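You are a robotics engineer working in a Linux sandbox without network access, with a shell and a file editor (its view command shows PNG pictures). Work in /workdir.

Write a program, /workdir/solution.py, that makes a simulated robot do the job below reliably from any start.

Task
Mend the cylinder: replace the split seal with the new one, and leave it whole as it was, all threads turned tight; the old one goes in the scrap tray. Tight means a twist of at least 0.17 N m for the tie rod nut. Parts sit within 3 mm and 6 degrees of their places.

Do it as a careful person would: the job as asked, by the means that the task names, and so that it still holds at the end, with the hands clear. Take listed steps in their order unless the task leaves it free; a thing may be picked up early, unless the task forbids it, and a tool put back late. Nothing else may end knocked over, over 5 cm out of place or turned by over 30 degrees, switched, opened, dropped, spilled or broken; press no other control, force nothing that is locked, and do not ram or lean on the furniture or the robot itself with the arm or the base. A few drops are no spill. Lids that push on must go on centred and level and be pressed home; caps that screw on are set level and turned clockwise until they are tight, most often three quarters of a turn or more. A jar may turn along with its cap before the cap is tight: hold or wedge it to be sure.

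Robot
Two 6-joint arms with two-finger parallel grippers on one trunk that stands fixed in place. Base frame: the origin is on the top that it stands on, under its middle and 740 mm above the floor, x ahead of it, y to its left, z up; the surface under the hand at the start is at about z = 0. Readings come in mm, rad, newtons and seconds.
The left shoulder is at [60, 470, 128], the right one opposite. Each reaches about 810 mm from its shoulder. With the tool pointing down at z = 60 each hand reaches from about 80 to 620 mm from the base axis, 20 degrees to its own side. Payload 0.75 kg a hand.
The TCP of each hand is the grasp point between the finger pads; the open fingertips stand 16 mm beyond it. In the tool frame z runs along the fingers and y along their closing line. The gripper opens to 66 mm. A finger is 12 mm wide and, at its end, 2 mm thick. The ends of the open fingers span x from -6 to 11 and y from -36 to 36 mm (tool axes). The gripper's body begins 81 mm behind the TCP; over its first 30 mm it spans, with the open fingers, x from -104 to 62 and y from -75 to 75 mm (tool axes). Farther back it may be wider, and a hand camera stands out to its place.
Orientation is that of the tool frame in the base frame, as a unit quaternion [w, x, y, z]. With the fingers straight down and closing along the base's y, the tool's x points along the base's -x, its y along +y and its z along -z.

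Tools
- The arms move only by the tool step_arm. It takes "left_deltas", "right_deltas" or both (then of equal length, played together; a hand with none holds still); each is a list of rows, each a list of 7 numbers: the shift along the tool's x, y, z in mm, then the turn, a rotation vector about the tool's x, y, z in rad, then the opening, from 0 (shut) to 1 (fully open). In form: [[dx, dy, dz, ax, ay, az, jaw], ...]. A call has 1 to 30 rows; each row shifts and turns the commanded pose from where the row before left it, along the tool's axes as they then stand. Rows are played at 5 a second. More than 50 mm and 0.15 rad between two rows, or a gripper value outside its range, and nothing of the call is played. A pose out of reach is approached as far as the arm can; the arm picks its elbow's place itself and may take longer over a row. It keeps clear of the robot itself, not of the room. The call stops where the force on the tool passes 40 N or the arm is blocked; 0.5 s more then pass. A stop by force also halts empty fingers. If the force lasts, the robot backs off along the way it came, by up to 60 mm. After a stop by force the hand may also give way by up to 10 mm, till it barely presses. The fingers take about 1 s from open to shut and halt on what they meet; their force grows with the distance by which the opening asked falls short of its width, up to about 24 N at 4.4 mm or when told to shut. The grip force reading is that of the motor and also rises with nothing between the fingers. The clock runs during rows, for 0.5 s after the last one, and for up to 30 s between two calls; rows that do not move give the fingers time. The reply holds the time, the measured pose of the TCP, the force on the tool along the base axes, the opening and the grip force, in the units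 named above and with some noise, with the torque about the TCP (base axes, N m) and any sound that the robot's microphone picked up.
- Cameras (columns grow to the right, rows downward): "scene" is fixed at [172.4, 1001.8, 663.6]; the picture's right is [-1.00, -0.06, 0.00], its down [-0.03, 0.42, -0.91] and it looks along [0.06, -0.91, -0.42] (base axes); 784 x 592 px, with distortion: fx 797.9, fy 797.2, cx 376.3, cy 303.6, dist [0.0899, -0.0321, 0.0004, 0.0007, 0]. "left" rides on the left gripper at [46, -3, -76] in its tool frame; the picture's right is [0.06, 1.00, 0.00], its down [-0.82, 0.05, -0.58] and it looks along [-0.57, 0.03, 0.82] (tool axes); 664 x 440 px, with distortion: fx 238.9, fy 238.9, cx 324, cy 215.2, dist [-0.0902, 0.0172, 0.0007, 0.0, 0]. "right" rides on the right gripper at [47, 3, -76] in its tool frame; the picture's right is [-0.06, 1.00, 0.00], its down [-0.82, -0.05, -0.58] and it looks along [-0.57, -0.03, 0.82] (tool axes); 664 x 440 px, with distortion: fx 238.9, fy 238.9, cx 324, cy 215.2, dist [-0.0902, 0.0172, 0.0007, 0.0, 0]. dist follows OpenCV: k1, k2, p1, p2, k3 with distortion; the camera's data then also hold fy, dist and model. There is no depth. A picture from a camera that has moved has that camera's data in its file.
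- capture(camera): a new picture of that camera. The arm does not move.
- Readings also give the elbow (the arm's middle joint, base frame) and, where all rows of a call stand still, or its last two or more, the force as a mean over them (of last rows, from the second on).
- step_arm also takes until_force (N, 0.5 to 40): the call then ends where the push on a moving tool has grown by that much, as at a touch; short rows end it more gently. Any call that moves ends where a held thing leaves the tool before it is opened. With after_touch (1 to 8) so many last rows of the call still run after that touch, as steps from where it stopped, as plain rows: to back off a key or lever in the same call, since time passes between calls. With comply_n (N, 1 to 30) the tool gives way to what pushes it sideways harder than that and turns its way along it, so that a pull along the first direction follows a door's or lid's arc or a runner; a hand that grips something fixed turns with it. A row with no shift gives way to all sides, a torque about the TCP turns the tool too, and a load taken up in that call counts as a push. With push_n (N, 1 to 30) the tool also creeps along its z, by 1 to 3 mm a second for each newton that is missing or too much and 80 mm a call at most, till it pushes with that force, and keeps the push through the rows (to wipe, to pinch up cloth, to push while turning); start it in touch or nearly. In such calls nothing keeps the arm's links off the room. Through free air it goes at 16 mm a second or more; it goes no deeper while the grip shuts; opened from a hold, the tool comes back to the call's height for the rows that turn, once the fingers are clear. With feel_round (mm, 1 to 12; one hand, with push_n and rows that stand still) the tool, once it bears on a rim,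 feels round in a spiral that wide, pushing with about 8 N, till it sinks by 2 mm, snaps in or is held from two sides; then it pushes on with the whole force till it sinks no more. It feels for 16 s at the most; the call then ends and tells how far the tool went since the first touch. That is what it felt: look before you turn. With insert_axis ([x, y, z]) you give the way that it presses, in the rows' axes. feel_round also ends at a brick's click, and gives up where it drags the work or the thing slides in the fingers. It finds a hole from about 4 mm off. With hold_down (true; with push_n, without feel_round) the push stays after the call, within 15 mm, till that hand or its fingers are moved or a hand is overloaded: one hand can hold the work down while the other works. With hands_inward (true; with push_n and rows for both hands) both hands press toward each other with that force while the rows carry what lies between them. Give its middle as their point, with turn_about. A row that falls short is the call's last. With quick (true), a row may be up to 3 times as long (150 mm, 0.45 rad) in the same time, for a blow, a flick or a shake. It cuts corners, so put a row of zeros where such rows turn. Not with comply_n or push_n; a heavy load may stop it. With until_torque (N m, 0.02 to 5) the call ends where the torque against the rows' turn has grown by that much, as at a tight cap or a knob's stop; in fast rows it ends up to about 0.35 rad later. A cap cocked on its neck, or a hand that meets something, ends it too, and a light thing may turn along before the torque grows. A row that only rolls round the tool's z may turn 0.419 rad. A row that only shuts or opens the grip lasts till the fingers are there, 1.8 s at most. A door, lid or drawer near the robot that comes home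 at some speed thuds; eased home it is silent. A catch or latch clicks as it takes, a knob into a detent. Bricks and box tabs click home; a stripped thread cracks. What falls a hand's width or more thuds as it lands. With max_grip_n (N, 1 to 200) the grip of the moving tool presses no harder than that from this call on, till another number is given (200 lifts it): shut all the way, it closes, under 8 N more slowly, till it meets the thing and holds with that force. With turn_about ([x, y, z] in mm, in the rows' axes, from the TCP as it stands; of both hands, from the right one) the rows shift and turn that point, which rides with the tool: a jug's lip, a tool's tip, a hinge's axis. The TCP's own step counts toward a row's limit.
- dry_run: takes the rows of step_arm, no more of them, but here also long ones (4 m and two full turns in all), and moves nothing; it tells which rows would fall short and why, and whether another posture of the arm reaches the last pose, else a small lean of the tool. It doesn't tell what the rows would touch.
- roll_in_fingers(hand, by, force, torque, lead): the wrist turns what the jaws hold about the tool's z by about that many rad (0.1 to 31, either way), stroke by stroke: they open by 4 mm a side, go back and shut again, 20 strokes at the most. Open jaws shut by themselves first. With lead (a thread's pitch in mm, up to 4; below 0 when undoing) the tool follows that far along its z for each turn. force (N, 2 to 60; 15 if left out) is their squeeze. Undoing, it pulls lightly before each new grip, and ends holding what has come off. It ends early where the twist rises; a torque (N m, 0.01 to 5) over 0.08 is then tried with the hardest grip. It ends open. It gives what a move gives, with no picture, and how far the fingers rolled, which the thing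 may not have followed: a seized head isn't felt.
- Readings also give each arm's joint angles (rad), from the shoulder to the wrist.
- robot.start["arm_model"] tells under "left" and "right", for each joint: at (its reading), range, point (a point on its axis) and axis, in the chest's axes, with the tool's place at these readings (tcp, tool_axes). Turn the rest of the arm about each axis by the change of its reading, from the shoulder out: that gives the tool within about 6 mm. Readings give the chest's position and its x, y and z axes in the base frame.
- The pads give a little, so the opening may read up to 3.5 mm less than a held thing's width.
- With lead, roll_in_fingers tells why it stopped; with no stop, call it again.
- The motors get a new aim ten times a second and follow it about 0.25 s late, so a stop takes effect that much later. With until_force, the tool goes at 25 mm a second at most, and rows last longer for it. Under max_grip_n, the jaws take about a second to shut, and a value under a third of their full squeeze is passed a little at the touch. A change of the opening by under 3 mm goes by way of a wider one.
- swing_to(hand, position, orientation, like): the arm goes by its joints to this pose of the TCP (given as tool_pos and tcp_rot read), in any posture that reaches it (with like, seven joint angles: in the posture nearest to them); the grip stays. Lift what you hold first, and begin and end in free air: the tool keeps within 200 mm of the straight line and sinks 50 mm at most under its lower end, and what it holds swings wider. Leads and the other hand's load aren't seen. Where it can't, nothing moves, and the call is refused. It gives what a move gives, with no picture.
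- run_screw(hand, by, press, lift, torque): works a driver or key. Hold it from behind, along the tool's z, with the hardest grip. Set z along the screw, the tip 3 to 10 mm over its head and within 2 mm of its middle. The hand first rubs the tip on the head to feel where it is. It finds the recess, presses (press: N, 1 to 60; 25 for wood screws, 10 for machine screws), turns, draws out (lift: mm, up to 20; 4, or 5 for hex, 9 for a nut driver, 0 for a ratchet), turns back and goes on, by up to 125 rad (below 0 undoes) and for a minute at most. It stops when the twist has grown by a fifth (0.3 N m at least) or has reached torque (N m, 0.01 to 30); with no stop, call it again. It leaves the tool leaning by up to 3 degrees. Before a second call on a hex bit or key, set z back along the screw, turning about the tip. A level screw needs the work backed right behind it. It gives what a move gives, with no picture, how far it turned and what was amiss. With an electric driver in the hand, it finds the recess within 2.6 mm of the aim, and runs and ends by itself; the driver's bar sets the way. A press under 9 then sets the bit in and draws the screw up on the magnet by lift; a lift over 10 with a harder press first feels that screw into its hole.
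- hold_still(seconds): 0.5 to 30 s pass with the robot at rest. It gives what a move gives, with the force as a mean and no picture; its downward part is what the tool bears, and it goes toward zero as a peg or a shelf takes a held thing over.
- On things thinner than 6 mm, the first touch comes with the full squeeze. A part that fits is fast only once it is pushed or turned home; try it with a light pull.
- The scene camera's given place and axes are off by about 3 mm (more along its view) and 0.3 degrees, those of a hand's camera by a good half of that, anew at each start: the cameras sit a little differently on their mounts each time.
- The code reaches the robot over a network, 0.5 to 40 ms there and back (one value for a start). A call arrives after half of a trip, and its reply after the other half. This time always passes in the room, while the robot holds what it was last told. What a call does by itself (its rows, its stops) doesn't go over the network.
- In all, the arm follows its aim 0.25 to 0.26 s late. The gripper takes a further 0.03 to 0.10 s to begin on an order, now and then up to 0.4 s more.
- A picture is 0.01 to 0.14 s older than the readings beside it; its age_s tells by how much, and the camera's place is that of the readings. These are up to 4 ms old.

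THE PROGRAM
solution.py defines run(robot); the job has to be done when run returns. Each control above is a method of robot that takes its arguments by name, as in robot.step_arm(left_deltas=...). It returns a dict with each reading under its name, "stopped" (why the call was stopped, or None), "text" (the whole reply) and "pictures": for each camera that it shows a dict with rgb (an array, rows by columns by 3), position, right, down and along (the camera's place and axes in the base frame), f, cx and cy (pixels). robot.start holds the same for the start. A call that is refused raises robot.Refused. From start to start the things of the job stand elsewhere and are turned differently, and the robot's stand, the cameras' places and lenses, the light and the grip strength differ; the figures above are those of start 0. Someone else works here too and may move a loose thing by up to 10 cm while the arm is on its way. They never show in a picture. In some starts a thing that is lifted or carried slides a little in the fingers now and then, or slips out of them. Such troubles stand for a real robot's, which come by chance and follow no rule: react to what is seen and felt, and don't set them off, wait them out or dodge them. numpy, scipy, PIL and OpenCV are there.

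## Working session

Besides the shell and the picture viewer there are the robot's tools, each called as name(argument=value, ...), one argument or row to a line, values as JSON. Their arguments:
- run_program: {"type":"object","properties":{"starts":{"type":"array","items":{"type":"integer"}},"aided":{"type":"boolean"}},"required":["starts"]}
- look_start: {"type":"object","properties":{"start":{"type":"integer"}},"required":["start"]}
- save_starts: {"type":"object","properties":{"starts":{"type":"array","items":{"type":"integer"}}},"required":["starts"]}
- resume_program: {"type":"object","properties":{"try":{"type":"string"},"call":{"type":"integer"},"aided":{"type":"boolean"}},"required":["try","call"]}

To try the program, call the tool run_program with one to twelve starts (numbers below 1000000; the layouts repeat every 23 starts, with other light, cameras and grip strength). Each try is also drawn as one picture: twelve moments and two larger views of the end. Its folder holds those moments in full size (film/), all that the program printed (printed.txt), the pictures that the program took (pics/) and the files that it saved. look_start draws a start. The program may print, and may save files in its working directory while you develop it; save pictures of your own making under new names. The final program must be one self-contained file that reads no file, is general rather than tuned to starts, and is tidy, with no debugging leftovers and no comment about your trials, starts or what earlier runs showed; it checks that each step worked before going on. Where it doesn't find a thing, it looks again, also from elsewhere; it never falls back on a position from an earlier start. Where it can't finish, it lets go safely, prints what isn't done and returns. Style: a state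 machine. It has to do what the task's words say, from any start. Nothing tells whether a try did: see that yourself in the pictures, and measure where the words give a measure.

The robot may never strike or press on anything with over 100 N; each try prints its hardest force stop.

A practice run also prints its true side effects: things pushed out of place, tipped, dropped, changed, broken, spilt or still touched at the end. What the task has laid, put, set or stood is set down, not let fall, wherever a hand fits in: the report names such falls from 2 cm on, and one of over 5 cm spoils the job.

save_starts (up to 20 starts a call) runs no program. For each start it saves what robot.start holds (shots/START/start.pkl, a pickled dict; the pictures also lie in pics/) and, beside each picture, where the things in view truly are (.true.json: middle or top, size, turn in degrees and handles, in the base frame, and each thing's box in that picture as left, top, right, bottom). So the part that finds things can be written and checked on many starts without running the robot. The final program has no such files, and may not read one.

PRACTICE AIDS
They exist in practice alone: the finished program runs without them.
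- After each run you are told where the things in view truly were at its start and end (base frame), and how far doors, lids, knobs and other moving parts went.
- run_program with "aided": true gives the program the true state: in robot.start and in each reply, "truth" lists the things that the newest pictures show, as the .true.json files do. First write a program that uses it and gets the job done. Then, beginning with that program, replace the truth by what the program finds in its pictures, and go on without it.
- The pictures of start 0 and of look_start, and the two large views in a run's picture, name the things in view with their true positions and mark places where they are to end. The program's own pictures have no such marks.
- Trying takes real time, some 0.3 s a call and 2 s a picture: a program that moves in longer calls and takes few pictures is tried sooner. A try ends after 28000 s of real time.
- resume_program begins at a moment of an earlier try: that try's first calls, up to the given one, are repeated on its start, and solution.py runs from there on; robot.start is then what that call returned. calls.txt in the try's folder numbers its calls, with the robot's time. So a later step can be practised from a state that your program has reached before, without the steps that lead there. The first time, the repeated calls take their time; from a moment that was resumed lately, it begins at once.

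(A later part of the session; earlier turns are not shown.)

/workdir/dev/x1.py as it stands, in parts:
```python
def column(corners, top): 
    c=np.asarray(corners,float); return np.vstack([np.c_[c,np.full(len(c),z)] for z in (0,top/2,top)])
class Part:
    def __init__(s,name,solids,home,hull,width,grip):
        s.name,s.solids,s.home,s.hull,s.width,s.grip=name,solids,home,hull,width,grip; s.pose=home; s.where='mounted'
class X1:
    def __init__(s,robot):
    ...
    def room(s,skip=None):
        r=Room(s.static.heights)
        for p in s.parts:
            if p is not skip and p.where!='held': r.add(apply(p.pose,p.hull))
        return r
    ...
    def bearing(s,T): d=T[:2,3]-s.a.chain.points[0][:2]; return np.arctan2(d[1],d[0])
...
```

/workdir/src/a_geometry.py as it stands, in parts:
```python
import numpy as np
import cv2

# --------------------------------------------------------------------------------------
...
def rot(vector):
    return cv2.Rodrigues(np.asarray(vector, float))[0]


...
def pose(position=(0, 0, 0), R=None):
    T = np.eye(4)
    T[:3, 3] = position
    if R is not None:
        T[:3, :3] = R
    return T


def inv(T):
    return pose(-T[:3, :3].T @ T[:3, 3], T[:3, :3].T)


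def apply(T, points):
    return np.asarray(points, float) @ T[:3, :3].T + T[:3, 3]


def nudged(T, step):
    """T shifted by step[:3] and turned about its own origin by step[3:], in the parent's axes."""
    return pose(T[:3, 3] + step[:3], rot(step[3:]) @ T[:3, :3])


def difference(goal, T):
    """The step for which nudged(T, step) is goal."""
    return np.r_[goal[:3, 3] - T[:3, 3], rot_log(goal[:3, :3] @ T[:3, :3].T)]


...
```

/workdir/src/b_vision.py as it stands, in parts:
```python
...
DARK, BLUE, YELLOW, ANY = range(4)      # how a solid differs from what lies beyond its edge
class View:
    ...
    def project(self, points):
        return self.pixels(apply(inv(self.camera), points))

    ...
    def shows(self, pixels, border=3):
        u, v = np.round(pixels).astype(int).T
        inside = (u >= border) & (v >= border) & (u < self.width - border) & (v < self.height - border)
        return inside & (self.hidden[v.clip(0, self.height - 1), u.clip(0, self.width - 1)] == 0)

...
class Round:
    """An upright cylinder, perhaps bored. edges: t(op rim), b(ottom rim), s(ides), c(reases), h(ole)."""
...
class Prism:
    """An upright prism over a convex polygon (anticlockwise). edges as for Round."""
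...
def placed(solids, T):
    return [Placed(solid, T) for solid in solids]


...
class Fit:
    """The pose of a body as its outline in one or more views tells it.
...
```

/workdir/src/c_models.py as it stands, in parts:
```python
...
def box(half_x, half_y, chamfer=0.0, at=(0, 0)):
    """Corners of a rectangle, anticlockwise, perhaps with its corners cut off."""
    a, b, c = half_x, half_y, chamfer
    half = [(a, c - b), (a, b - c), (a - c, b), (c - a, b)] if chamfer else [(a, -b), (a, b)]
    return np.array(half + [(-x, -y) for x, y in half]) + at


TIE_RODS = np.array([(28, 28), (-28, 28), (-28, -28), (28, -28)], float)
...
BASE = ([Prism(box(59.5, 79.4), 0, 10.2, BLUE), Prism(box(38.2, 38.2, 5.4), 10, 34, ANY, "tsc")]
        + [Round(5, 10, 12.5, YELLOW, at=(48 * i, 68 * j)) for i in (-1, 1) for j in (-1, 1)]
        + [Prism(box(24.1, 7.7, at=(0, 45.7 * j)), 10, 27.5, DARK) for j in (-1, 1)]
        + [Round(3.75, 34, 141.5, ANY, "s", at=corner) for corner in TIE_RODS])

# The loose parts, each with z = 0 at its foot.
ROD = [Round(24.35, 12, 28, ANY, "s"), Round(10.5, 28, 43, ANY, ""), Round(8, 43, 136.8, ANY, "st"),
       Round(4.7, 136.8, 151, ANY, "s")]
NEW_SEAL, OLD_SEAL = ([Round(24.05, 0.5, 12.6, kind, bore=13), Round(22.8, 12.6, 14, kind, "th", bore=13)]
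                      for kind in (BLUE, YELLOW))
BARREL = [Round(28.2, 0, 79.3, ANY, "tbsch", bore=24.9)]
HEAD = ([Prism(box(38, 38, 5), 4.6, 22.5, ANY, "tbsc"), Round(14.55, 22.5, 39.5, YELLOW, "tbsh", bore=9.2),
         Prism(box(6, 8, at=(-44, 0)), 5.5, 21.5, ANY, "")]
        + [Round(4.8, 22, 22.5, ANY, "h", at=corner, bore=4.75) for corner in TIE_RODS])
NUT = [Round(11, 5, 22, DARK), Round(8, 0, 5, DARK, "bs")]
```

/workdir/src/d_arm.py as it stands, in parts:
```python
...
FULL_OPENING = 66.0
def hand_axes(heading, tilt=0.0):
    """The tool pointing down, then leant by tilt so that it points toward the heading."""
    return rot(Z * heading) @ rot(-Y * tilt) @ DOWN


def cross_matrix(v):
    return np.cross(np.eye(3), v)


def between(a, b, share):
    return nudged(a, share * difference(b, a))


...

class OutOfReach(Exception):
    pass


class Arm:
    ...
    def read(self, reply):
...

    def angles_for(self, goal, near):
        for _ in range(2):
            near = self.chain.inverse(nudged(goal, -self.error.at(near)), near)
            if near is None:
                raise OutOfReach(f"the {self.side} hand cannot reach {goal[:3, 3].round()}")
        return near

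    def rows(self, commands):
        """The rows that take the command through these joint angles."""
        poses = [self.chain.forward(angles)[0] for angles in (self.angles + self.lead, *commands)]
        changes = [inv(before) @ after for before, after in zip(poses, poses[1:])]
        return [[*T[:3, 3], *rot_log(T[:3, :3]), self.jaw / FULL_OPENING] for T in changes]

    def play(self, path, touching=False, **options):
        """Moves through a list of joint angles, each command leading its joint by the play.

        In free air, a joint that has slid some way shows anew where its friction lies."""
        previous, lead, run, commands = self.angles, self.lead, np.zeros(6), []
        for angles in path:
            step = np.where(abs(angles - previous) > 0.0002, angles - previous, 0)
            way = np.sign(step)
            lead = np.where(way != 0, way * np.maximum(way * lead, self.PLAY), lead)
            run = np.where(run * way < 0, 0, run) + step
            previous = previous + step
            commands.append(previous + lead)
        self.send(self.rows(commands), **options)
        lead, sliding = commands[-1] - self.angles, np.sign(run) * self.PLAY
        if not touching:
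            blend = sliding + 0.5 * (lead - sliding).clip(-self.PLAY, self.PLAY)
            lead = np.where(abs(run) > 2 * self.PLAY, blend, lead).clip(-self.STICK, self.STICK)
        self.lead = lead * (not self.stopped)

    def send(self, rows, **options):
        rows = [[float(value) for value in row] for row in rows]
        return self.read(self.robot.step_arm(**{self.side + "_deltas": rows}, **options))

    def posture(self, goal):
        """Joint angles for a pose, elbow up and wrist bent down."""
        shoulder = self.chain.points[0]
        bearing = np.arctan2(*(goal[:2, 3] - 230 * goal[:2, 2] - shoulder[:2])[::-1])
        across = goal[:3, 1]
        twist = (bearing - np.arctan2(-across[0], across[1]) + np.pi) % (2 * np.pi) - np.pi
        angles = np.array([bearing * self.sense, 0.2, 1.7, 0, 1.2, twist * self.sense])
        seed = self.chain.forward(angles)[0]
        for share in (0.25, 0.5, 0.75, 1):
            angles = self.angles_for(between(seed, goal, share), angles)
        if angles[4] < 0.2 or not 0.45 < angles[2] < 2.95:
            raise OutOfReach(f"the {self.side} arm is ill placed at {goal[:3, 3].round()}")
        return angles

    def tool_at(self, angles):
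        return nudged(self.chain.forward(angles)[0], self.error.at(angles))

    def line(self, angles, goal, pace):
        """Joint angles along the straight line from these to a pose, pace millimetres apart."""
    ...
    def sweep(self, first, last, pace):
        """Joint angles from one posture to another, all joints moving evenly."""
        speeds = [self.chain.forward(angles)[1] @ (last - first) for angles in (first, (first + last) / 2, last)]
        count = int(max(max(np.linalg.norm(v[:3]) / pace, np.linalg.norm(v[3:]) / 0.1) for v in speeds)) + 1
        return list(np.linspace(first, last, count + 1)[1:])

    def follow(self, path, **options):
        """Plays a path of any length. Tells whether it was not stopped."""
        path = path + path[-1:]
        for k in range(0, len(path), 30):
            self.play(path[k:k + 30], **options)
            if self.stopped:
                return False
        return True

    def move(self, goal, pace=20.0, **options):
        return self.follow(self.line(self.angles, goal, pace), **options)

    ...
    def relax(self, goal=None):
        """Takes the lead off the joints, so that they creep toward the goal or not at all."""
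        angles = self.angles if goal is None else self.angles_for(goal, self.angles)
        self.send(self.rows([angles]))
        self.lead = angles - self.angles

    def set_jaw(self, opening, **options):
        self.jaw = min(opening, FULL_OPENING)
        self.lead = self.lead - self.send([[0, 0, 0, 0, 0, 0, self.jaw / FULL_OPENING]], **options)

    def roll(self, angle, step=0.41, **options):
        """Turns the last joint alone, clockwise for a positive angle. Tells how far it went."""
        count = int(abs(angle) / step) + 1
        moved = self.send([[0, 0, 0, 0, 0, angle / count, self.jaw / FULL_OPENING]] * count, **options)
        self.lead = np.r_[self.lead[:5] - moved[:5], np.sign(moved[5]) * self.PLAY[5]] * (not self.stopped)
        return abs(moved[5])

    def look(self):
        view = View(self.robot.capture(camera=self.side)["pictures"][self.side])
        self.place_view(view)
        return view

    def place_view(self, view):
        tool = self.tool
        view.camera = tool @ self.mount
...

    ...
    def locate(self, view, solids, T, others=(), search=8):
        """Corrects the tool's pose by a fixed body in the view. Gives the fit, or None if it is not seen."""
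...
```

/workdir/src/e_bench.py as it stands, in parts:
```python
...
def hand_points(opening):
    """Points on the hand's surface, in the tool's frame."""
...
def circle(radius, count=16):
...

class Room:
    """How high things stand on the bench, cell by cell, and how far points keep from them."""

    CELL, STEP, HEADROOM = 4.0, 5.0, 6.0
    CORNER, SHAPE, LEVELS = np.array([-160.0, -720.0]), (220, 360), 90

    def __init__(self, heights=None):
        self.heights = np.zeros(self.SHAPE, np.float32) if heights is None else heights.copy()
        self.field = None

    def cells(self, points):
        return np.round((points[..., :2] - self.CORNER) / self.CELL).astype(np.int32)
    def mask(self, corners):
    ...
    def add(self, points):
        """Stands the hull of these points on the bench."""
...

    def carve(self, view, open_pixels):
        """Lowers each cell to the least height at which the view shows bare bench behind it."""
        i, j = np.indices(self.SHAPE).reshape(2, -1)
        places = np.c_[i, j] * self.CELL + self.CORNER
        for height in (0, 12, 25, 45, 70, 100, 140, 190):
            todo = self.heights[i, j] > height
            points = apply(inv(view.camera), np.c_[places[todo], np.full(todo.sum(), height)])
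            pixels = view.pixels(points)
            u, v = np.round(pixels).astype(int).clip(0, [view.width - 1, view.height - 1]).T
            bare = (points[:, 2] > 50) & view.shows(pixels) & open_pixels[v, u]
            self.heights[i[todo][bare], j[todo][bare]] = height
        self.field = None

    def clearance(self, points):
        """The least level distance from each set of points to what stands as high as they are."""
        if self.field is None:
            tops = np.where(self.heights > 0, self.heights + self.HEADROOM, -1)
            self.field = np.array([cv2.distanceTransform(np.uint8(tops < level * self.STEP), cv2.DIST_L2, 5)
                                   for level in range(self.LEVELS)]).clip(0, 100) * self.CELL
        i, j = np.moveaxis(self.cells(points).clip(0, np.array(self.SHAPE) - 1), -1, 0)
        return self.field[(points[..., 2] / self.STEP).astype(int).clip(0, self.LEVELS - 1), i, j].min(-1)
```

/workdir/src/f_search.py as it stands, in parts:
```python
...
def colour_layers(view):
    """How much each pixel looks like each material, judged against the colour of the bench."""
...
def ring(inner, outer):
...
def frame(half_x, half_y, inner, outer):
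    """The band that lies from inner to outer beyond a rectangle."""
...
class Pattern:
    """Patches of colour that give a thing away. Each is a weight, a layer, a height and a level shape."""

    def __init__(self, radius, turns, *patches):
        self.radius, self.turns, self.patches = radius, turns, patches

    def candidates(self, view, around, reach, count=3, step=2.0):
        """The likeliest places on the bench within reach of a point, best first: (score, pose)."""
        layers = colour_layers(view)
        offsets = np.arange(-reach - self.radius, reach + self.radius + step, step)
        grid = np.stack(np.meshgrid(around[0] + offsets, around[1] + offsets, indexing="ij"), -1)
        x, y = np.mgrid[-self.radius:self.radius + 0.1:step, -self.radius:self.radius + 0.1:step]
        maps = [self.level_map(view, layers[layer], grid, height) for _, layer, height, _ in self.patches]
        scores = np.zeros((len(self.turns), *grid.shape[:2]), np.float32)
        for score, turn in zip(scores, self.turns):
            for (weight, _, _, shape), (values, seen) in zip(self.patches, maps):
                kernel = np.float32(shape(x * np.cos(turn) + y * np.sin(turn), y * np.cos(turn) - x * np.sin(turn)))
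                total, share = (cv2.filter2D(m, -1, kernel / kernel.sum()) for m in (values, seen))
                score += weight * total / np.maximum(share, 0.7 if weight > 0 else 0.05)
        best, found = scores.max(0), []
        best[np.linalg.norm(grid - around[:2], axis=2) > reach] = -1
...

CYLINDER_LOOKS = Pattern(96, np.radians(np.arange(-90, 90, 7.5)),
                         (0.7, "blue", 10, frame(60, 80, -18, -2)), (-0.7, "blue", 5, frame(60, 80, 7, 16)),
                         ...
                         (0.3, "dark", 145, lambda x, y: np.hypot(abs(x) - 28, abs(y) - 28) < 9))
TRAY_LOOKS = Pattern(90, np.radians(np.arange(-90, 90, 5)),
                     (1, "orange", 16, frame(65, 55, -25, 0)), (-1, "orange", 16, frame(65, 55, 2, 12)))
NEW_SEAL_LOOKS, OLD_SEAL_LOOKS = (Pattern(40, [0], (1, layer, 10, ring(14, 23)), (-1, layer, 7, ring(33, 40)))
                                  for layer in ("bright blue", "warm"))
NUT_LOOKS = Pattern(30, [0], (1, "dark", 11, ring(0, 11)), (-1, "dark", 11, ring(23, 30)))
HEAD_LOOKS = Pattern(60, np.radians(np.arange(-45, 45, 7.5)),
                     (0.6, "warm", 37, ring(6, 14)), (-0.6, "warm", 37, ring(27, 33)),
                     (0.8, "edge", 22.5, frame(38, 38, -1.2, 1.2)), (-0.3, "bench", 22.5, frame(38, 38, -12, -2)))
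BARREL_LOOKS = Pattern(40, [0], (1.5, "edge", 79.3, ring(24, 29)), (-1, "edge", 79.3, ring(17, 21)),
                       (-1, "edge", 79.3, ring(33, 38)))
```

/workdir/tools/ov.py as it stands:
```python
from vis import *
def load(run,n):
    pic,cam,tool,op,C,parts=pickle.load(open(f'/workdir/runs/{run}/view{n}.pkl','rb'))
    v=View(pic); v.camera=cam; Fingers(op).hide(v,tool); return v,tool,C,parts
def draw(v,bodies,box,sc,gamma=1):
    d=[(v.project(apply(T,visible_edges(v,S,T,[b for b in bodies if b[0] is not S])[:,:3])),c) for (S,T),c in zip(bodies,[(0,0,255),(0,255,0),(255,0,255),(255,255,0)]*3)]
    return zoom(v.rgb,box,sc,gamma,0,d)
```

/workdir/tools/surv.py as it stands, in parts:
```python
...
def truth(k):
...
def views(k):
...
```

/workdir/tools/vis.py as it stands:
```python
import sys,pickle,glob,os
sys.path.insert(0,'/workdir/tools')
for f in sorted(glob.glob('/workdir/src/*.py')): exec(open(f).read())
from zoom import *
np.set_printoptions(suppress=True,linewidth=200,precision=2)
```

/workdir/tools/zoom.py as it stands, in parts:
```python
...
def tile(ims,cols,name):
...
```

View /workdir/v/a.png

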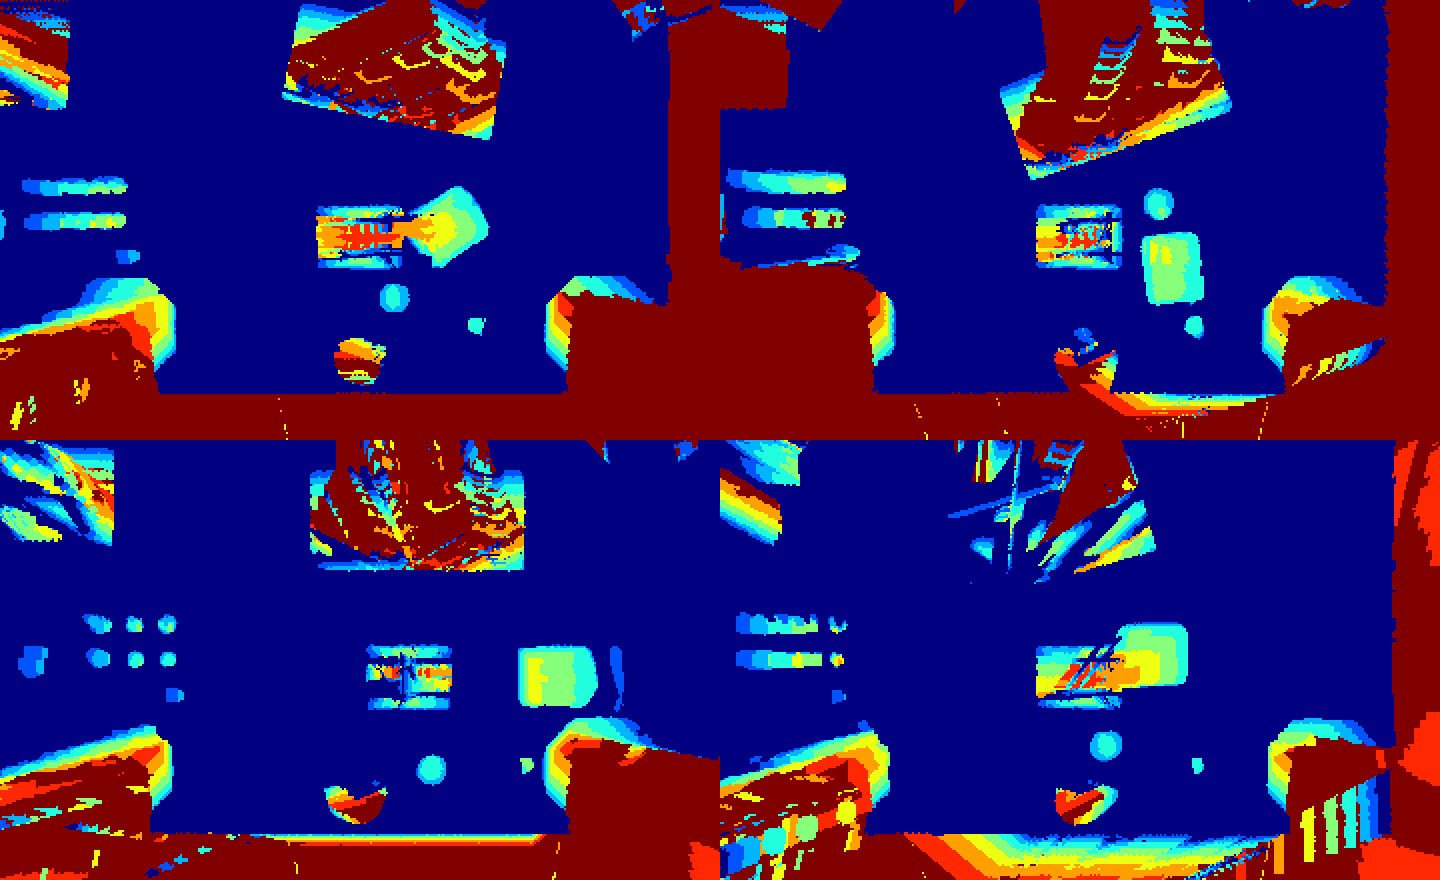

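```bash
cd /workdir && python3 - <<'E'
s=open('src/e_bench.py').read()
a=s.index('    def carve('); b=s.index('    def clearance(')
s=s[:a]+'''    def bounds(self, view, bare):
        """For each cell, the least height at which the view shows bare bench behind it."""
        places = np.indices(self.SHAPE).reshape(2, -1).T * self.CELL + self.CORNER
        bounds = np.full(len(places), self.UNSEEN, np.float32)
        for height in (190, 140, 100, 70, 45, 25, 12, 0):
            points = apply(inv(view.camera), np.c_[places, np.full(len(places), height)])
            pixels = view.pixels(points)
            u, v = np.round(pixels).astype(int).clip(0, [view.width - 1, view.height - 1]).T
            bounds[(points[:, 2] > 50) & view.shows(pixels) & bare[v, u]] = height
        return bounds.reshape(self.SHAPE)

    def carve(self, views, known):
        """Takes the heights that two views vouch for, leaving out the known things, given by their hulls."""
        bounds = []
        for view in views:
            bare = np.uint8((colour_layers(view)["bench"] > 0.5) & (view.rgb.max(2) < 243))
            bare = cv2.erode(cv2.morphologyEx(bare, cv2.MORPH_OPEN, np.ones((5, 5))), np.ones((3, 3)))
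            for hull in known:
                if apply(inv(view.camera), hull)[:, 2].min() > 50 and hull[:, 2].max() < 30:
                    outline = cv2.convexHull(np.int32(view.project(hull)))
                    cv2.polylines(cv2.fillConvexPoly(bare, outline, 1), [outline], True, 1, 9)
            bounds.append(self.bounds(view, bare > 0))
        self.heights = np.sort(bounds, axis=0)[1]
        for hull in known:
            self.heights[cv2.dilate(np.uint8(self.mask(hull)), np.ones((5, 5))) > 0] = 0
        self.heights = cv2.morphologyEx(self.heights, cv2.MORPH_OPEN, np.ones((3, 3)))
        self.heights = cv2.morphologyEx(self.heights, cv2.MORPH_CLOSE, np.ones((7, 7)))
        self.field = None

'''+s[b:]
s=s.replace("CELL, STEP, HEADROOM = 4.0, 5.0, 6.0","CELL, STEP, HEADROOM, UNSEEN = 4.0, 5.0, 6.0, 268.0")
s=s.replace('''class Room:''','''def column(corners, top):
    """Points round an upright body over these corners."""
    return np.vstack([np.c_[corners, np.full(len(corners), z)] for z in (0, top / 2, top)])


class Room:''')
open('src/e_bench.py','w').write(s)
E
cat > /tmp/c5.py <<'E'
import sys,time; sys.path.insert(0,'/workdir/tools')
from surv import *
M=BASE+placed(BARREL,pose([0,0,34]))+placed(HEAD,pose([0,0,110]))+sum([placed(NUT,pose([*p,132])) for p in TIE_RODS],[])
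ims=[]
for k in (0,4,9,11):
    T=truth(k); c=T['piston rod']['centre']; C=pose([*c[:2],0]); room=Room(); vs=[]
    for side,v,aq in views(k):
        if aq:
            a,q=aq; a.angles=q; a.place_view(v); f=a.locate(v,M,C,search=25)
        else:
            f=Fit([v],M,C,[8,8,4,.004,.004,.01],search=12); v.camera=C@inv(f.pose)@v.camera
        vs.append(v)
    seal=max((NEW_SEAL_LOOKS.candidates(v,np.array([250,0.]),400,1,3.)[0] for v in vs),key=lambda c:c[0])[1]
    tray=max((TRAY_LOOKS.candidates(v,np.array([250,-250.]),200,1,4.)[0] for v in vs),key=lambda c:c[0])[1]
    room.carve(vs,[apply(C,column(box(60,80),13)),apply(seal,column(circle(25),14)),apply(tray,column(box(65,55),22))])
    im=cv2.applyColorMap(np.uint8(255*(room.heights/270)**.5),cv2.COLORMAP_JET)[::-1,::-1]; ims.append(cv2.resize(im,None,fx=1.5,fy=1.5,interpolation=cv2.INTER_NEAREST))
tile(ims,2,'/workdir/v/a.png')
E
python3 /tmp/c5.py
cat > /tmp/c6.py <<'E'
import sys,time; sys.path.insert(0,'/workdir/tools')
from ov import *
for run,n,name,P,S,at in [('012_start3',359,'barrel',BARREL_LOOKS,BARREL,(211,299)),('012_start3',363,'barrel',BARREL_LOOKS,BARREL,(259,349)),('012_start3',365,'barrel',BARREL_LOOKS,BARREL,(259,349)),('013_start3',380,'barrel',BARREL_LOOKS,BARREL,(259,349)),('013_start3',382,'barrel',BARREL_LOOKS,BARREL,(259,349)),('013_start3',453,'barrel-none',BARREL_LOOKS,BARREL,(259,249)),
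   ('012_start3',359,'head',HEAD_LOOKS,HEAD,(152,198)),('013_start3',412,'head',HEAD_LOOKS,HEAD,(152,198)),('013_start3',416,'head',HEAD_LOOKS,HEAD,(152,198)),('013_start3',418,'head',HEAD_LOOKS,HEAD,(152,198)),
   ('012_start3',359,'nut',NUT_LOOKS,NUT,(264,198)),('013_start3',453,'nut',NUT_LOOKS,NUT,(264,198)),('013_start3',457,'nut',NUT_LOOKS,NUT,(264,198)),('013_start3',459,'nut',NUT_LOOKS,NUT,(264,198))]:
    v,tool,C,parts=load(run,n); t0=time.time(); out=f'{n} {name}'
    for sc,T in P.candidates(v,np.array(at)+[30,-20],130,3,1.5 if 'barrel' in name else 2.):
        f=Fit([v],S,T,[5,5,3,.02,.02,.15 if name=='head' else .001],search=8); out+=f' | {sc:.2f} {f.support:.2f} {f.count} {(f.pose[:3,3]-[*at,0]).round(0)}'
    print(out,f'{time.time()-t0:.1f}')
E
python3 /tmp/c6.py
```

```text
359 barrel | 0.36 0.92 205 [-0.  0. -1.] | 0.08 0.31 149 [-40. -51.  -0.] | 0.06 0.05 187 [119.  14.   0.] 0.2
363 barrel | 0.34 0.83 148 [-2. -9. -1.] | 0.11 0.15 158 [110. -44.  -0.] | 0.08 0.09 158 [ 63. -60.   0.] 0.2
365 barrel | 0.36 0.78 198 [-3. -9. -1.] | 0.11 0.14 197 [ 45. -31.  -0.] | 0.06 0.24 170 [-81. -78.  -0.] 0.2
380 barrel | 0.40 0.90 223 [-1.  2. -1.] | 0.08 0.03 180 [-64.  26.  -0.] | 0.07 0.05 139 [153.  27.   1.] 0.2
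382 barrel | 0.46 0.89 263 [-1.  2. -1.] | 0.06 0.03 227 [-62.  23.  -0.] | 0.06 0.09 158 [  70. -129.   -1.] 0.2
453 barrel-none | 0.07 0.06 179 [ 49. -17.   0.] | 0.06 0.10 231 [ 21. -56.  -2.] | 0.06 0.05 196 [62. 16. -0.] 0.2
359 head | 1.08 0.81 192 [-1.  0. -1.] | 0.53 0.37 179 [ 105. -125.    2.] | 0.49 0.34 170 [  71. -135.    4.] 1.1
412 head | 1.07 0.85 287 [-0.  1. -0.] | 0.49 0.29 220 [  62. -134.   -1.] | 0.48 0.36 205 [  98. -133.   -1.] 1.1
416 head | 1.04 0.84 342 [-0.  1. -0.] | 0.53 0.38 170 [  97. -131.   -1.] | 0.48 0.29 229 [  61. -130.   -0.] 1.1
418 head | 0.96 0.85 372 [-0.  1. -1.] | 0.48 0.35 199 [  91. -134.   -1.] | 0.42 0.28 233 [  58. -131.    3.] 1.1
359 nut | 1.00 1.00 32 [-0.  0. -1.] | 0.80 0.41 34 [-64.  16.   0.] | 0.73 0.29 34 [-63.  -3.   0.] 0.1
453 nut | 1.00 1.00 37 [ 71. -12.  -1.] | 0.99 1.00 44 [-1.  1. -0.] | 0.27 0.27 30 [ 89. -18.   0.] 0.1
457 nut | 0.99 1.00 50 [-1.  1.  0.] | 0.18 0.18 51 [-9. 10.  0.] | 0.11 0.33 21 [  37. -141.    0.] 0.1
459 nut | 0.99 0.97 60 [-1.  1.  0.] | 0.18 0.39 61 [-8.  9.  0.] | 0.12 0.44 25 [  34. -124.   -0.] 0.1
```

View /workdir/v/a.png

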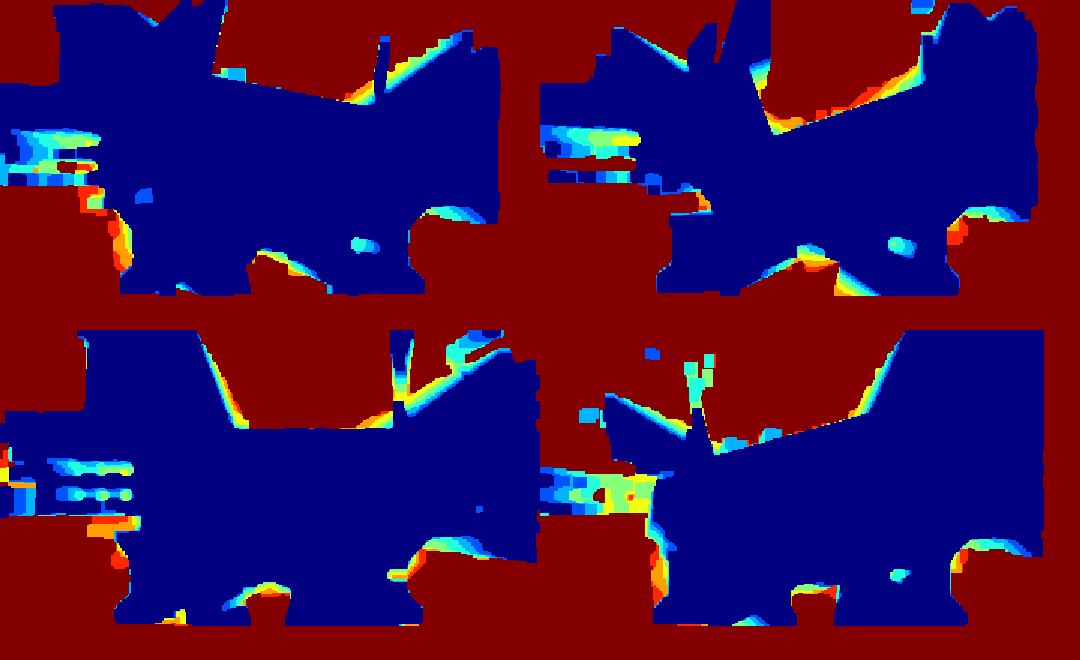

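```bash
cd /workdir
python3 - <<'E'
s=open('/workdir/src/a_geometry.py').read()
s=s.replace("import numpy as np\nimport cv2\n",'''"""Mends a tie rod cylinder: takes it apart, scraps the split seal, fits the new one and tightens the nuts."""

from dataclasses import dataclass
from enum import Enum, auto

import cv2
import numpy as np
''')
s+='''

def raised(T, height):
    return pose(Z * height) @ T


def yaw_of(T):
    """How far T is turned about the vertical, judged by its y axis."""
    return float(np.arctan2(-T[0, 1], T[1, 1]))


def lean_of(T):
    return float(np.arccos(np.clip(T[2, 2], -1, 1)))


def upright(T, z=0.0):
    return pose([*T[:2, 3], z], rot(Z * yaw_of(T)))


def apart(A, B):
    """The level distance between two poses."""
    return float(np.linalg.norm(A[:2, 3] - B[:2, 3]))


def wrapped(angle):
    return (angle + np.pi) % (2 * np.pi) - np.pi
'''
open('/workdir/src/a_geometry.py','w').write(s)

s=open('/workdir/src/d_arm.py').read()
s=s.replace('''class OutOfReach(Exception):
    pass
''','''class Trouble(Exception):
    """A step did not work out."""


class OutOfReach(Trouble):
    pass
''')
s=s.replace('''        self.lead = lead * (not self.stopped)

''','''        self.lead = lead * (not self.stopped)
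        if self.stopped:
            raise Trouble(self.stopped)

''')
s=s.replace('''        """Plays a path of any length. Tells whether it was not stopped."""
        path = path + path[-1:]
        for k in range(0, len(path), 30):
            self.play(path[k:k + 30], **options)
            if self.stopped:
                return False
        return True
''','''        """Plays a path of any length."""
        path = path + path[-1:]
        for k in range(0, len(path), 30):
            self.play(path[k:k + 30], **options)
''')
s=s.replace("        return self.follow(self.line(self.angles, goal, pace), **options)","        self.follow(self.line(self.angles, goal, pace), **options)")
s=s.replace('''        across = goal[:3, 1]
        twist = (bearing - np.arctan2(-across[0], across[1]) + np.pi) % (2 * np.pi) - np.pi
''','''        twist = wrapped(bearing - yaw_of(goal))
''')
s=s.replace('''    def angles_for(self, goal, near):''','''    def bearing(self, T):
        """The heading from the shoulder to a place."""
        return float(np.arctan2(*(T[:2, 3] - self.chain.points[0][:2])[::-1]))

    def angles_for(self, goal, near):''')
a=s.index("    def roll(self"); b=s.index("    def look(self")
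s=s[:a]+'''    def roll(self, angle, pause=0, **options):
        """Turns the last joint alone, clockwise for a positive angle, then rests some rows. Tells how far it went."""
        count, jaw = int(abs(angle) / 0.41) + 1, self.jaw / FULL_OPENING
        moved = self.send([[0, 0, 0, 0, 0, angle / count, jaw]] * count + [[0] * 6 + [jaw]] * pause, **options)
        self.lead = np.r_[self.lead[:5] - moved[:5], np.sign(moved[5]) * self.PLAY[5]] * (not self.stopped)
        return abs(moved[5])

'''+s[b:]
open('/workdir/src/d_arm.py','w').write(s)

s=open('/workdir/src/c_models.py').read()
s=s.replace('''HEAD = ([Prism(box(38, 38, 5), 4.6, 22.5, ANY, "tbsc"), Round(14.55, 22.5, 39.5, YELLOW, "tbsh", bore=9.2),
         Prism(box(6, 8, at=(-44, 0)), 5.5, 21.5, ANY, "")]
''','''HEAD = ([Prism(box(38, 38, 5), 4.6, 22.5, ANY, "tbsc"), Round(14.55, 22.5, 39.5, YELLOW, "tbsh", bore=9.2)]
''')
open('/workdir/src/c_models.py','w').write(s)
E
cat > src/g_cell.py <<'E'
# --------------------------------------------------------------------------------------
# The parts, and what is known of the whole work place
# --------------------------------------------------------------------------------------


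@dataclass(frozen=True, eq=False)
class Kind:
    """What a sort of part looks like, how it is held and how it goes on the cylinder."""
    solids: list
    looks: Pattern
    corners: np.ndarray     # its outline from above
    height: float
    seat: float             # the height of its foot on the cylinder
    width: float            # the opening that is read when it is held
    opening: float          # the opening with which the fingers pass it on the cylinder
    contact: float          # the height on it at which the pads hold
    pad: tuple              # the same point in the tool's frame
    tilt: float             # the lean of the hand
    slant: float            # the hand's heading on the cylinder, give or take quarter turns; None for any
    hover: float            # how far over its seat it is free
    gates: tuple            # how far over its seat it meets a narrow place
    rest: float = 0.0       # how far over its seat it comes to rest when it is put on


PAD = (3.5, 0, 10)
NUT_KIND = Kind(NUT, NUT_LOOKS, circle(11.5), 22, 132, 21.4, 28.7, 17, (0, 0, 10), 0.0, None, 34, (11,), 7)
HEAD_KIND = Kind(HEAD, HEAD_LOOKS, box(50, 50, 24), 40, 110, 29.6, 42, 32, PAD, 0.25, None, 78, (64, 49, 28.5))
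BARREL_KIND = Kind(BARREL, BARREL_LOOKS, circle(28.5), 80, 34, 55.3, 66, 62, PAD, 0.15, 0.0, 153, (140, 72, 30))
NEW_SEAL_KIND, OLD_SEAL_KIND = (
    Kind(solids, looks, circle(24.5), 14, 50, 47.2, 57, 8.5, PAD, 0.97, np.pi / 4, 138, (124, 64, 15))
    for solids, looks in ((NEW_SEAL, NEW_SEAL_LOOKS), (OLD_SEAL, OLD_SEAL_LOOKS)))
TRAY_HULL = column(box(66, 56), 22)
PITCH, THREAD = 1.25, 7.0       # of the nuts: rise per turn, and rise until they are off


class Where(Enum):
    MOUNTED = auto()
    HELD = auto()
    ON_BENCH = auto()
    SCRAPPED = auto()
    LOST = auto()


class Part:
    def __init__(self, name, kind, cylinder, at=(0, 0)):
        self.name, self.kind = name, kind
        self.home = self.pose = cylinder @ pose([*at, kind.seat])
        self.where = Where.MOUNTED
        self.hull = column(kind.corners, kind.height)
        self.in_hand = None     # its pose in the tool's frame while it is held
        self.heading = None     # that of the hand that set it down
        self.port = None        # the side of the head that has the port
        self.tight = kind is NUT_KIND

    @property
    def rise(self):
        return self.pose[2, 3] - self.home[2, 3]

    def grip(self, place, heading, tilt=None):
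        """The tool's pose that grips the part where it stands at a place."""
        axes = hand_axes(heading, self.kind.tilt if tilt is None else tilt)
        return pose(apply(place, Z * self.kind.contact), axes) @ pose(-np.array(self.kind.pad))

    def carried_to(self, place, heading=None):
        """The tool's pose that brings the held part to a place, turned there so that the hand has the heading."""
        tool = place @ inv(self.in_hand)
        if heading is None:
            return tool
        return pose(place[:3, 3], rot(Z * (heading - yaw_of(tool))) @ place[:3, :3]) @ inv(self.in_hand)


class Cell:
    """The arms, the bench and the parts: where all is, and the moves and looks that the job is made of."""

    def __init__(self, robot):
        self.robot = robot
        self.arms = [Arm(robot, side) for side in ("left", "right")]
        self.arm = self.arms[0]
        self.fixtures = Room()
        self.cylinder = self.tray = self.held = None
        self.parts = []

    def room(self, without=None):
        room = Room(self.fixtures.heights)
        if self.tray is not None and without is not self.tray:
            room.add(apply(self.tray, TRAY_HULL))
        for part in self.parts:
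            if part is not without and part.where in (Where.MOUNTED, Where.ON_BENCH):
                room.add(apply(part.pose, part.hull))
        return room

    def assembly(self, without=None):
        """The solids of the cylinder as it now stands, in its own frame."""
        solids = BASE + placed(ROD, pose(Z * ROD_SEAT))
        for part in self.parts:
            if part is not without and part.where is Where.MOUNTED:
                solids = solids + placed(part.kind.solids, inv(self.cylinder) @ part.pose)
        return solids

    # Moving

    @staticmethod
    def lookout(arm, y=400, z=300):
        """A pose over the arm's own side of the bench, from which its camera looks at the middle."""
        side = np.sign(arm.chain.points[0][1])
        return pose([250, side * y, z], hand_axes(-side * np.pi / 2))

    def withdraw(self, arm):
        self.arm = arm
        if np.linalg.norm(difference(self.lookout(arm), arm.tool)[:3]) > 25:
            self.travel(self.lookout(arm))

    def use(self, arm):
        """Makes this the working arm, with the other one out of its way."""
        for other in self.arms:
            if other is not arm:
                self.withdraw(other)
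        self.arm = arm

    def travel(self, goal):
        """Takes the hand straight up, across and straight down to the goal, no higher than is needed."""
        arm, room, points = self.arm, self.room(), hand_points(self.arm.opening)
        if self.held:
            points = np.vstack([points, apply(self.held.in_hand, self.held.hull)])
        first, last = arm.tool[2, 3], goal[2, 3]
        best, widest = None, 2.0
        for level in np.arange(min(first, last), 335, 15):
            try:
                up = arm.line(arm.angles, raised(arm.tool, level - first), 20) if level > first + 3 else []
                over = arm.posture(raised(goal, max(0, level - last)))
                across = arm.sweep(up[-1] if up else arm.angles, over, 30)
                down = arm.line(over, goal, 20) if level > last + 3 else []
            except OutOfReach:
                continue
            tools = [arm.tool_at(angles) for angles in (up[-1] if up else arm.angles, *across)]
            tools += [between(a, b, 0.5) for a, b in zip(tools, tools[1:])]
            gap = room.clearance(np.vstack([apply(tool, points) for tool in tools]))
            if gap > widest:
                best, widest = up + across + down, gap
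            if gap >= 16:
                break
        if best is None:
            raise Trouble(f"the {arm.side} hand has no free way to {goal[:3, 3].round()}")
        arm.follow(best)

    def rise(self, height, pace=10):
        self.arm.move(raised(self.arm.tool, height), pace)

    # Holding

    def holds(self, part):
        return abs(self.arm.opening - part.kind.width) < 3.5

    def take(self, part):
        """Shuts the fingers on a part."""
        arm = self.arm
        arm.relax()
        arm.set_jaw(0)
        if not self.holds(part):
            opening = arm.opening
            arm.set_jaw(part.kind.opening)
            raise Trouble(f"the fingers shut to {opening:.0f} mm, not on the {part.name}")
        part.in_hand = inv(arm.tool) @ part.pose
        part.in_hand[1, 3] -= apply(part.in_hand, Z * part.kind.contact)[1]
        part.where, self.held = Where.HELD, part

    def let_go(self, where, place, opening):
        part, self.held = self.held, None
        part.where, part.pose, part.heading = where, place, yaw_of(self.arm.tool)
        self.arm.relax()
        self.arm.set_jaw(opening)

    @property
    def load(self):
        """The pose of the held part."""
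        return self.arm.tool @ self.held.in_hand

    # Looking

    def sight(self, search=8, needed=False):
        """Takes a picture with the working hand, and corrects by it where the hand and its load are."""
        view, others = self.arm.look(), []
        if self.held:
            if not self.holds(self.held):
                raise Trouble(f"the {self.held.name} has left the fingers")
            self.see_load(view)
            others = [(self.held.kind.solids, self.load)]
        for reach in (search, 30) if needed else (search,):
            if self.arm.locate(view, self.assembly(), self.cylinder, others, reach):
                return view
        if needed:
            raise Trouble("the cylinder is not seen as it should be")
        return view

    def see_load(self, view):
        """Finds how the held part lies in the fingers, which changes when it slides."""
        part, tool, guess = self.held, self.arm.tool, self.load
        pad, others = apply(tool, part.kind.pad), [(self.assembly(), self.cylinder)]
        to_nudge = np.kron(np.eye(2), tool[:3, :3])
        to_nudge[:3, 3:] = -cross_matrix(guess[:3, 3] - pad) @ tool[:3, :3]

        def fit(spread, search, turn=0.0):
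            start = nudged(guess, to_nudge @ [0, 0, 0, 0, turn, 0])
            return Fit([view], part.kind.solids, start, to_nudge @ np.diag(np.square(spread)) @ to_nudge.T, others, search)
        best = fit([1.5, 1, 1.5, 0.015, 0.02, 0.03], 8)
        if best.support < 0.6:
            slid = max((fit([5, 1, 5, 0.015, 0.06, 0.05], 24, turn) for turn in (0, -0.15, 0.15, -0.3, 0.3)),
                       key=lambda f: f.support)
            best = slid if slid.support > best.support + 0.12 else best
        if best.support > 0.45:
            part.in_hand = inv(tool) @ best.pose

    def see_mounted(self, view, part, rise, spread=2.5):
        """The pose of a part on the cylinder, about so far over its seat; None if it is not there."""
        fit = Fit([view], part.kind.solids, raised(part.home, rise), [1, 1, spread, 0.02, 0.02, 0.02],
                  [(self.assembly(part), self.cylinder)], search=6)
        return fit.pose if fit.support > 0.5 and fit.count > 15 else None

    def see_standing(self, view, part, reach):
        """Looks for a part on the bench, at its place and within reach of it. Tells whether it was found."""
        kind = part.kind
        twins = [other.pose for other in self.parts
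                 if other is not part and other.kind is kind and other.where is Where.ON_BENCH]

        def confirmed(guess):
            spread = [5, 5, 2.5, 0.015, 0.015, 0.12 if kind is HEAD_KIND else 0.001]
            fit = Fit([view], kind.solids, guess, spread, [(self.assembly(), self.cylinder)], search=14)
            if fit.support < 0.55 or fit.count < 20 or any(apart(fit.pose, twin) < 14 for twin in twins):
                return False
            turn = wrapped(4 * (yaw_of(fit.pose) - yaw_of(part.pose))) / 4
            part.pose, part.where = pose(fit.pose[:3, 3], rot(Z * (yaw_of(part.pose) + turn))), Where.ON_BENCH
            if kind is HEAD_KIND:
                self.see_port(view, part)
            return True
        if part.where is Where.ON_BENCH and confirmed(upright(part.pose)):
            return True
        return any(score > kind.looks.least and confirmed(place)
                   for score, place in kind.looks.candidates(view, part.pose[:2, 3], reach, 5))

    @staticmethod
    def see_port(view, head):
        """Tells the four sides of the head apart by the blue collar of its port."""
        blue, shares = colour_layers(view)["blue"], []
        collar = np.mgrid[46:52, -7:8:2, 14:22:2].reshape(3, -1).T
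        for side in range(4):
            pixels = view.project(apply(head.pose @ pose(R=rot(Z * side * np.pi / 2)), collar))
            u, v = np.round(pixels[view.shows(pixels)]).astype(int).T
            shares.append(blue[v, u].sum() / len(collar))
        side = int(np.argmax(shares))
        if shares[side] > 0.12 and sorted(shares)[-2] < 0.04:
            head.port = side if head.port is None else head.port
            head.pose = head.pose @ pose(R=rot(Z * (side - head.port) * np.pi / 2))
E
python3 - <<'E'
s=open('/workdir/src/c_models.py').read()
s=s.replace("# The loose parts, each with z = 0 at its foot.\n","# The loose parts, each with z = 0 at its foot.\nROD_SEAT = 22.0\n")
open('/workdir/src/c_models.py','w').write(s)
s=open('/workdir/src/f_search.py').read()
s=s.replace('''    """Patches of colour that give a thing away. Each is a weight, a layer, a height and a level shape."""

    def __init__(self, radius, turns, *patches):
        self.radius, self.turns, self.patches = radius, turns, patches

    def candidates(self, view, around, reach, count=3, step=2.0):
        """The likeliest places on the bench within reach of a point, best first: (score, pose)."""
        layers = colour_layers(view)
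''','''    """Patches of colour that give a thing away. Each is a weight, a layer, a height and a level shape.

    They lie within radius of its middle and are tried every step millimetres, at each of the turns;
    a score under least means that it is not there."""

    def __init__(self, radius, step, turns, least, *patches):
        self.radius, self.step, self.turns, self.least, self.patches = radius, step, turns, least, patches

    def candidates(self, view, around, reach, count=3):
        """The likeliest places on the bench within reach of a point, best first: (score, pose)."""
        layers, step = colour_layers(view), self.step
''')
s=s.replace("Pattern(96, np.radians(np.arange(-90, 90, 7.5)),","Pattern(96, 4, np.radians(np.arange(-90, 90, 7.5)), 0.45,")
s=s.replace("Pattern(90, np.radians(np.arange(-90, 90, 5)),","Pattern(92, 4, np.radians(np.arange(-90, 90, 5)), 0.55,")
s=s.replace('''(Pattern(40, [0], (1, layer, 10, ring(14, 23)), (-1, layer, 7, ring(33, 40)))
                                  for''','''(Pattern(40, 2.5, [0], 0.5, (1, layer, 10, ring(14, 23)), (-1, layer, 7, ring(33, 40)))
                                  for''')
s=s.replace("Pattern(30, [0], (1,","Pattern(30, 2, [0], 0.5, (1,")
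s=s.replace("Pattern(60, np.radians(np.arange(-45, 45, 7.5)),","Pattern(60, 2, np.radians(np.arange(-45, 45, 7.5)), 0.6,")
s=s.replace("Pattern(40, [0], (1.5,","Pattern(39, 1.5, [0], 0.12, (1.5,")
open('/workdir/src/f_search.py','w').write(s)
E
cat > src/h_plan.py <<'E'
# --------------------------------------------------------------------------------------
# Choosing arms, grips and places
# --------------------------------------------------------------------------------------

HEADINGS = np.radians(np.arange(-180, 180, 15))
SCRAP_TILT = 0.6


@dataclass
class Grip:
    cost: float
    arm: Arm
    heading: float
    tilt: float


def cheapest(grips):
    return min((grip for grip in grips if grip and grip.cost < np.inf), key=lambda grip: grip.cost, default=None)


def strain(arm, *goals):
    """How awkward the worst of these poses is for an arm; infinite if one is out of reach."""
    worst = 0.0
    for goal in goals:
        try:
            _, _, elbow, roll, pitch, twist = arm.posture(goal)
        except OutOfReach:
            return np.inf
        worst = max(worst, 4 * max(0, 1.1 - elbow) + 2 * max(0, elbow - 2.4) + 0.5 * abs(roll)
                    + 2 * max(0, 0.6 - pitch) + 0.2 * abs(twist) + 3 * max(0, abs(twist) - 2.4))
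    return worst


def crowding(room, tool, opening):
    """How near the hand comes to other things; infinite if it would meet one."""
    gap = room.clearance(apply(tool, hand_points(opening)))
    return np.inf if gap < 4 else 0.15 * max(0, 24 - gap)


def wide_opening(part):
    return min(FULL_OPENING, part.kind.width + 15)


class Planner:
    def __init__(self, cell):
        self.cell = cell
        self.reserved = np.empty((0, 3))    # points that the hand will need when the seals are changed

    def surroundings(self):
        """The room without the cylinder, within which the hand works by fixed, narrow ways."""
        room = self.cell.room()
        room.heights[room.mask(apply(self.cell.cylinder, column(box(62, 62), 0)))] = 0
        return room

    def at_cylinder(self, part, arm):
        """The best grip of this arm for taking a part off the cylinder or putting it on."""
        kind, room = part.kind, self.surroundings()
        headings = [arm.bearing(part.home)]
        if kind.slant is not None:
            headings = wrapped(yaw_of(self.cell.cylinder) + kind.slant + np.arange(4) * np.pi / 2)
        grips = []
        for heading in headings:
            tool = part.grip(part.home, heading)
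            cost = crowding(room, tool, kind.opening) + strain(arm, tool, raised(tool, kind.hover))
            grips.append(Grip(cost, arm, heading, kind.tilt))
        return cheapest(grips)

    def on_bench(self, part, place, arm, room, tilt, extra=lambda heading: 0.0):
        """The best grip of this arm on a part that stands at a place; extra is a further cost of each heading."""
        grips = []
        for heading in (*HEADINGS, *([] if part.heading is None else [part.heading])):
            tool = part.grip(place, heading, tilt)
            cost = crowding(room, tool, wide_opening(part))
            if cost < np.inf and abs(wrapped(heading - arm.bearing(place))) < 2.7:
                cost += strain(arm, tool, raised(tool, 60)) + extra(heading) - 0.5 * (heading == part.heading)
                grips.append(Grip(cost, arm, heading, tilt))
        return cheapest(grips)

    def at_tray(self, seal, arm):
        tray = self.cell.tray
        return self.on_bench(seal, raised(tray, 14), arm, self.cell.room(tray), SCRAP_TILT)

    def removal(self, part):
        """The grip for taking a part off; for the old seal, by an arm that also reaches the tray if one does."""
        grips = [self.at_cylinder(part, arm) for arm in self.cell.arms]
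        if part.kind is OLD_SEAL_KIND:
            grips = [grip for grip in grips if grip and self.at_tray(part, grip.arm)] or grips
        grip = cheapest(grips)
        if not grip:
            raise Trouble(f"neither hand can get at the {part.name}")
        return grip

    def direct(self, part, place):
        """The grip on a part on the bench with which it can go straight to where it belongs, if there is one."""
        room, grips = self.cell.room(part), []
        for arm in self.cell.arms:
            goal = self.at_tray(part, arm) if part.kind is OLD_SEAL_KIND else self.at_cylinder(part, arm)

            def onward(heading):
                if part.kind is not HEAD_KIND:
                    return goal.cost
                tool = part.grip(part.home, heading + yaw_of(part.home) - yaw_of(place))
                return strain(arm, tool, raised(tool, part.kind.hover))
            if goal:
                grips.append(self.on_bench(part, place, arm, room, goal.tilt, onward))
        return cheapest(grips)

    def shifting(self, part):
        """An upright grip, to move a part to where there is more room."""
        room = self.cell.room(part)
        return cheapest(self.on_bench(part, part.pose, arm, room, 0.0) for arm in self.cell.arms)

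    def reserve(self, old_seal, new_seal):
        """Keeps room free for the leaning hand that changes the seals."""
        removal = self.removal(old_seal)
        wanted = [(old_seal.home, removal), (self.cell.tray, self.at_tray(old_seal, removal.arm)),
                  (new_seal.pose, self.direct(new_seal, new_seal.pose))]
        self.reserved = np.vstack([apply(old_seal.grip(place, grip.heading, grip.tilt), hand_points(FULL_OPENING))
                                   for place, grip in wanted if grip])

    def parking(self, part):
        """A free place on the bench for the held part, from which it can be fetched again, and the hand's heading."""
        cell, arm, room = self.cell, self.cell.arm, self.cell.room()
        radius = np.linalg.norm(part.kind.corners, axis=1).max()
        spots = np.mgrid[60:560:15, -560:561:15, 0:1].reshape(3, -1).T.astype(float)
        space = room.clearance(spots[:, None]) - radius
        low = self.reserved[self.reserved[:, 2] < part.kind.height + 25]
        if len(low):
            space = np.minimum(space, np.linalg.norm(spots[:, None, :2] - low[::3, :2], axis=2).min(1) - radius)
        reach = np.linalg.norm(spots[:, :2] - arm.chain.points[0][:2], axis=1)
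        merit = (np.minimum(space, 50) - 0.06 * np.linalg.norm(spots - cell.cylinder[:3, 3], axis=1)
                 - 0.3 * np.maximum(0, abs(reach - 360) - 90))
        merit[space < 12] = -np.inf
        for _ in range(40):
            index = merit.argmax()
            if merit[index] == -np.inf:
                break
            merit[np.linalg.norm(spots - spots[index], axis=1) < 25] = -np.inf
            place = pose(spots[index])
            for heading in arm.bearing(place) + np.array([0, 0.5, -0.5, 1, -1]):
                tool = part.carried_to(place, heading)
                if crowding(room, tool, wide_opening(part)) + strain(arm, tool, raised(tool, 60)) < 1.5:
                    grip = self.direct(part, upright(tool @ part.in_hand))
                    if grip:
                        return place, heading
                    break
        raise Trouble(f"there is no room to set the {part.name} down")

    def viewpoint(self, place):
        """An arm and a pose from which its camera looks down on a place, or None."""
        room = self.cell.room()
        for height in (270, 230, 190):
            for arm in sorted(self.cell.arms, key=lambda a: np.linalg.norm(a.chain.points[0] - place[:3, 3])):
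                for back in (0, 60, 120):
                    tool = pose([*place[:2, 3], height], hand_axes(arm.bearing(place))) @ pose(X * back)
                    if crowding(room, tool, FULL_OPENING) + strain(arm, tool) < 1.8:
                        return arm, tool
        return None
E
```

```text
(no output)
```

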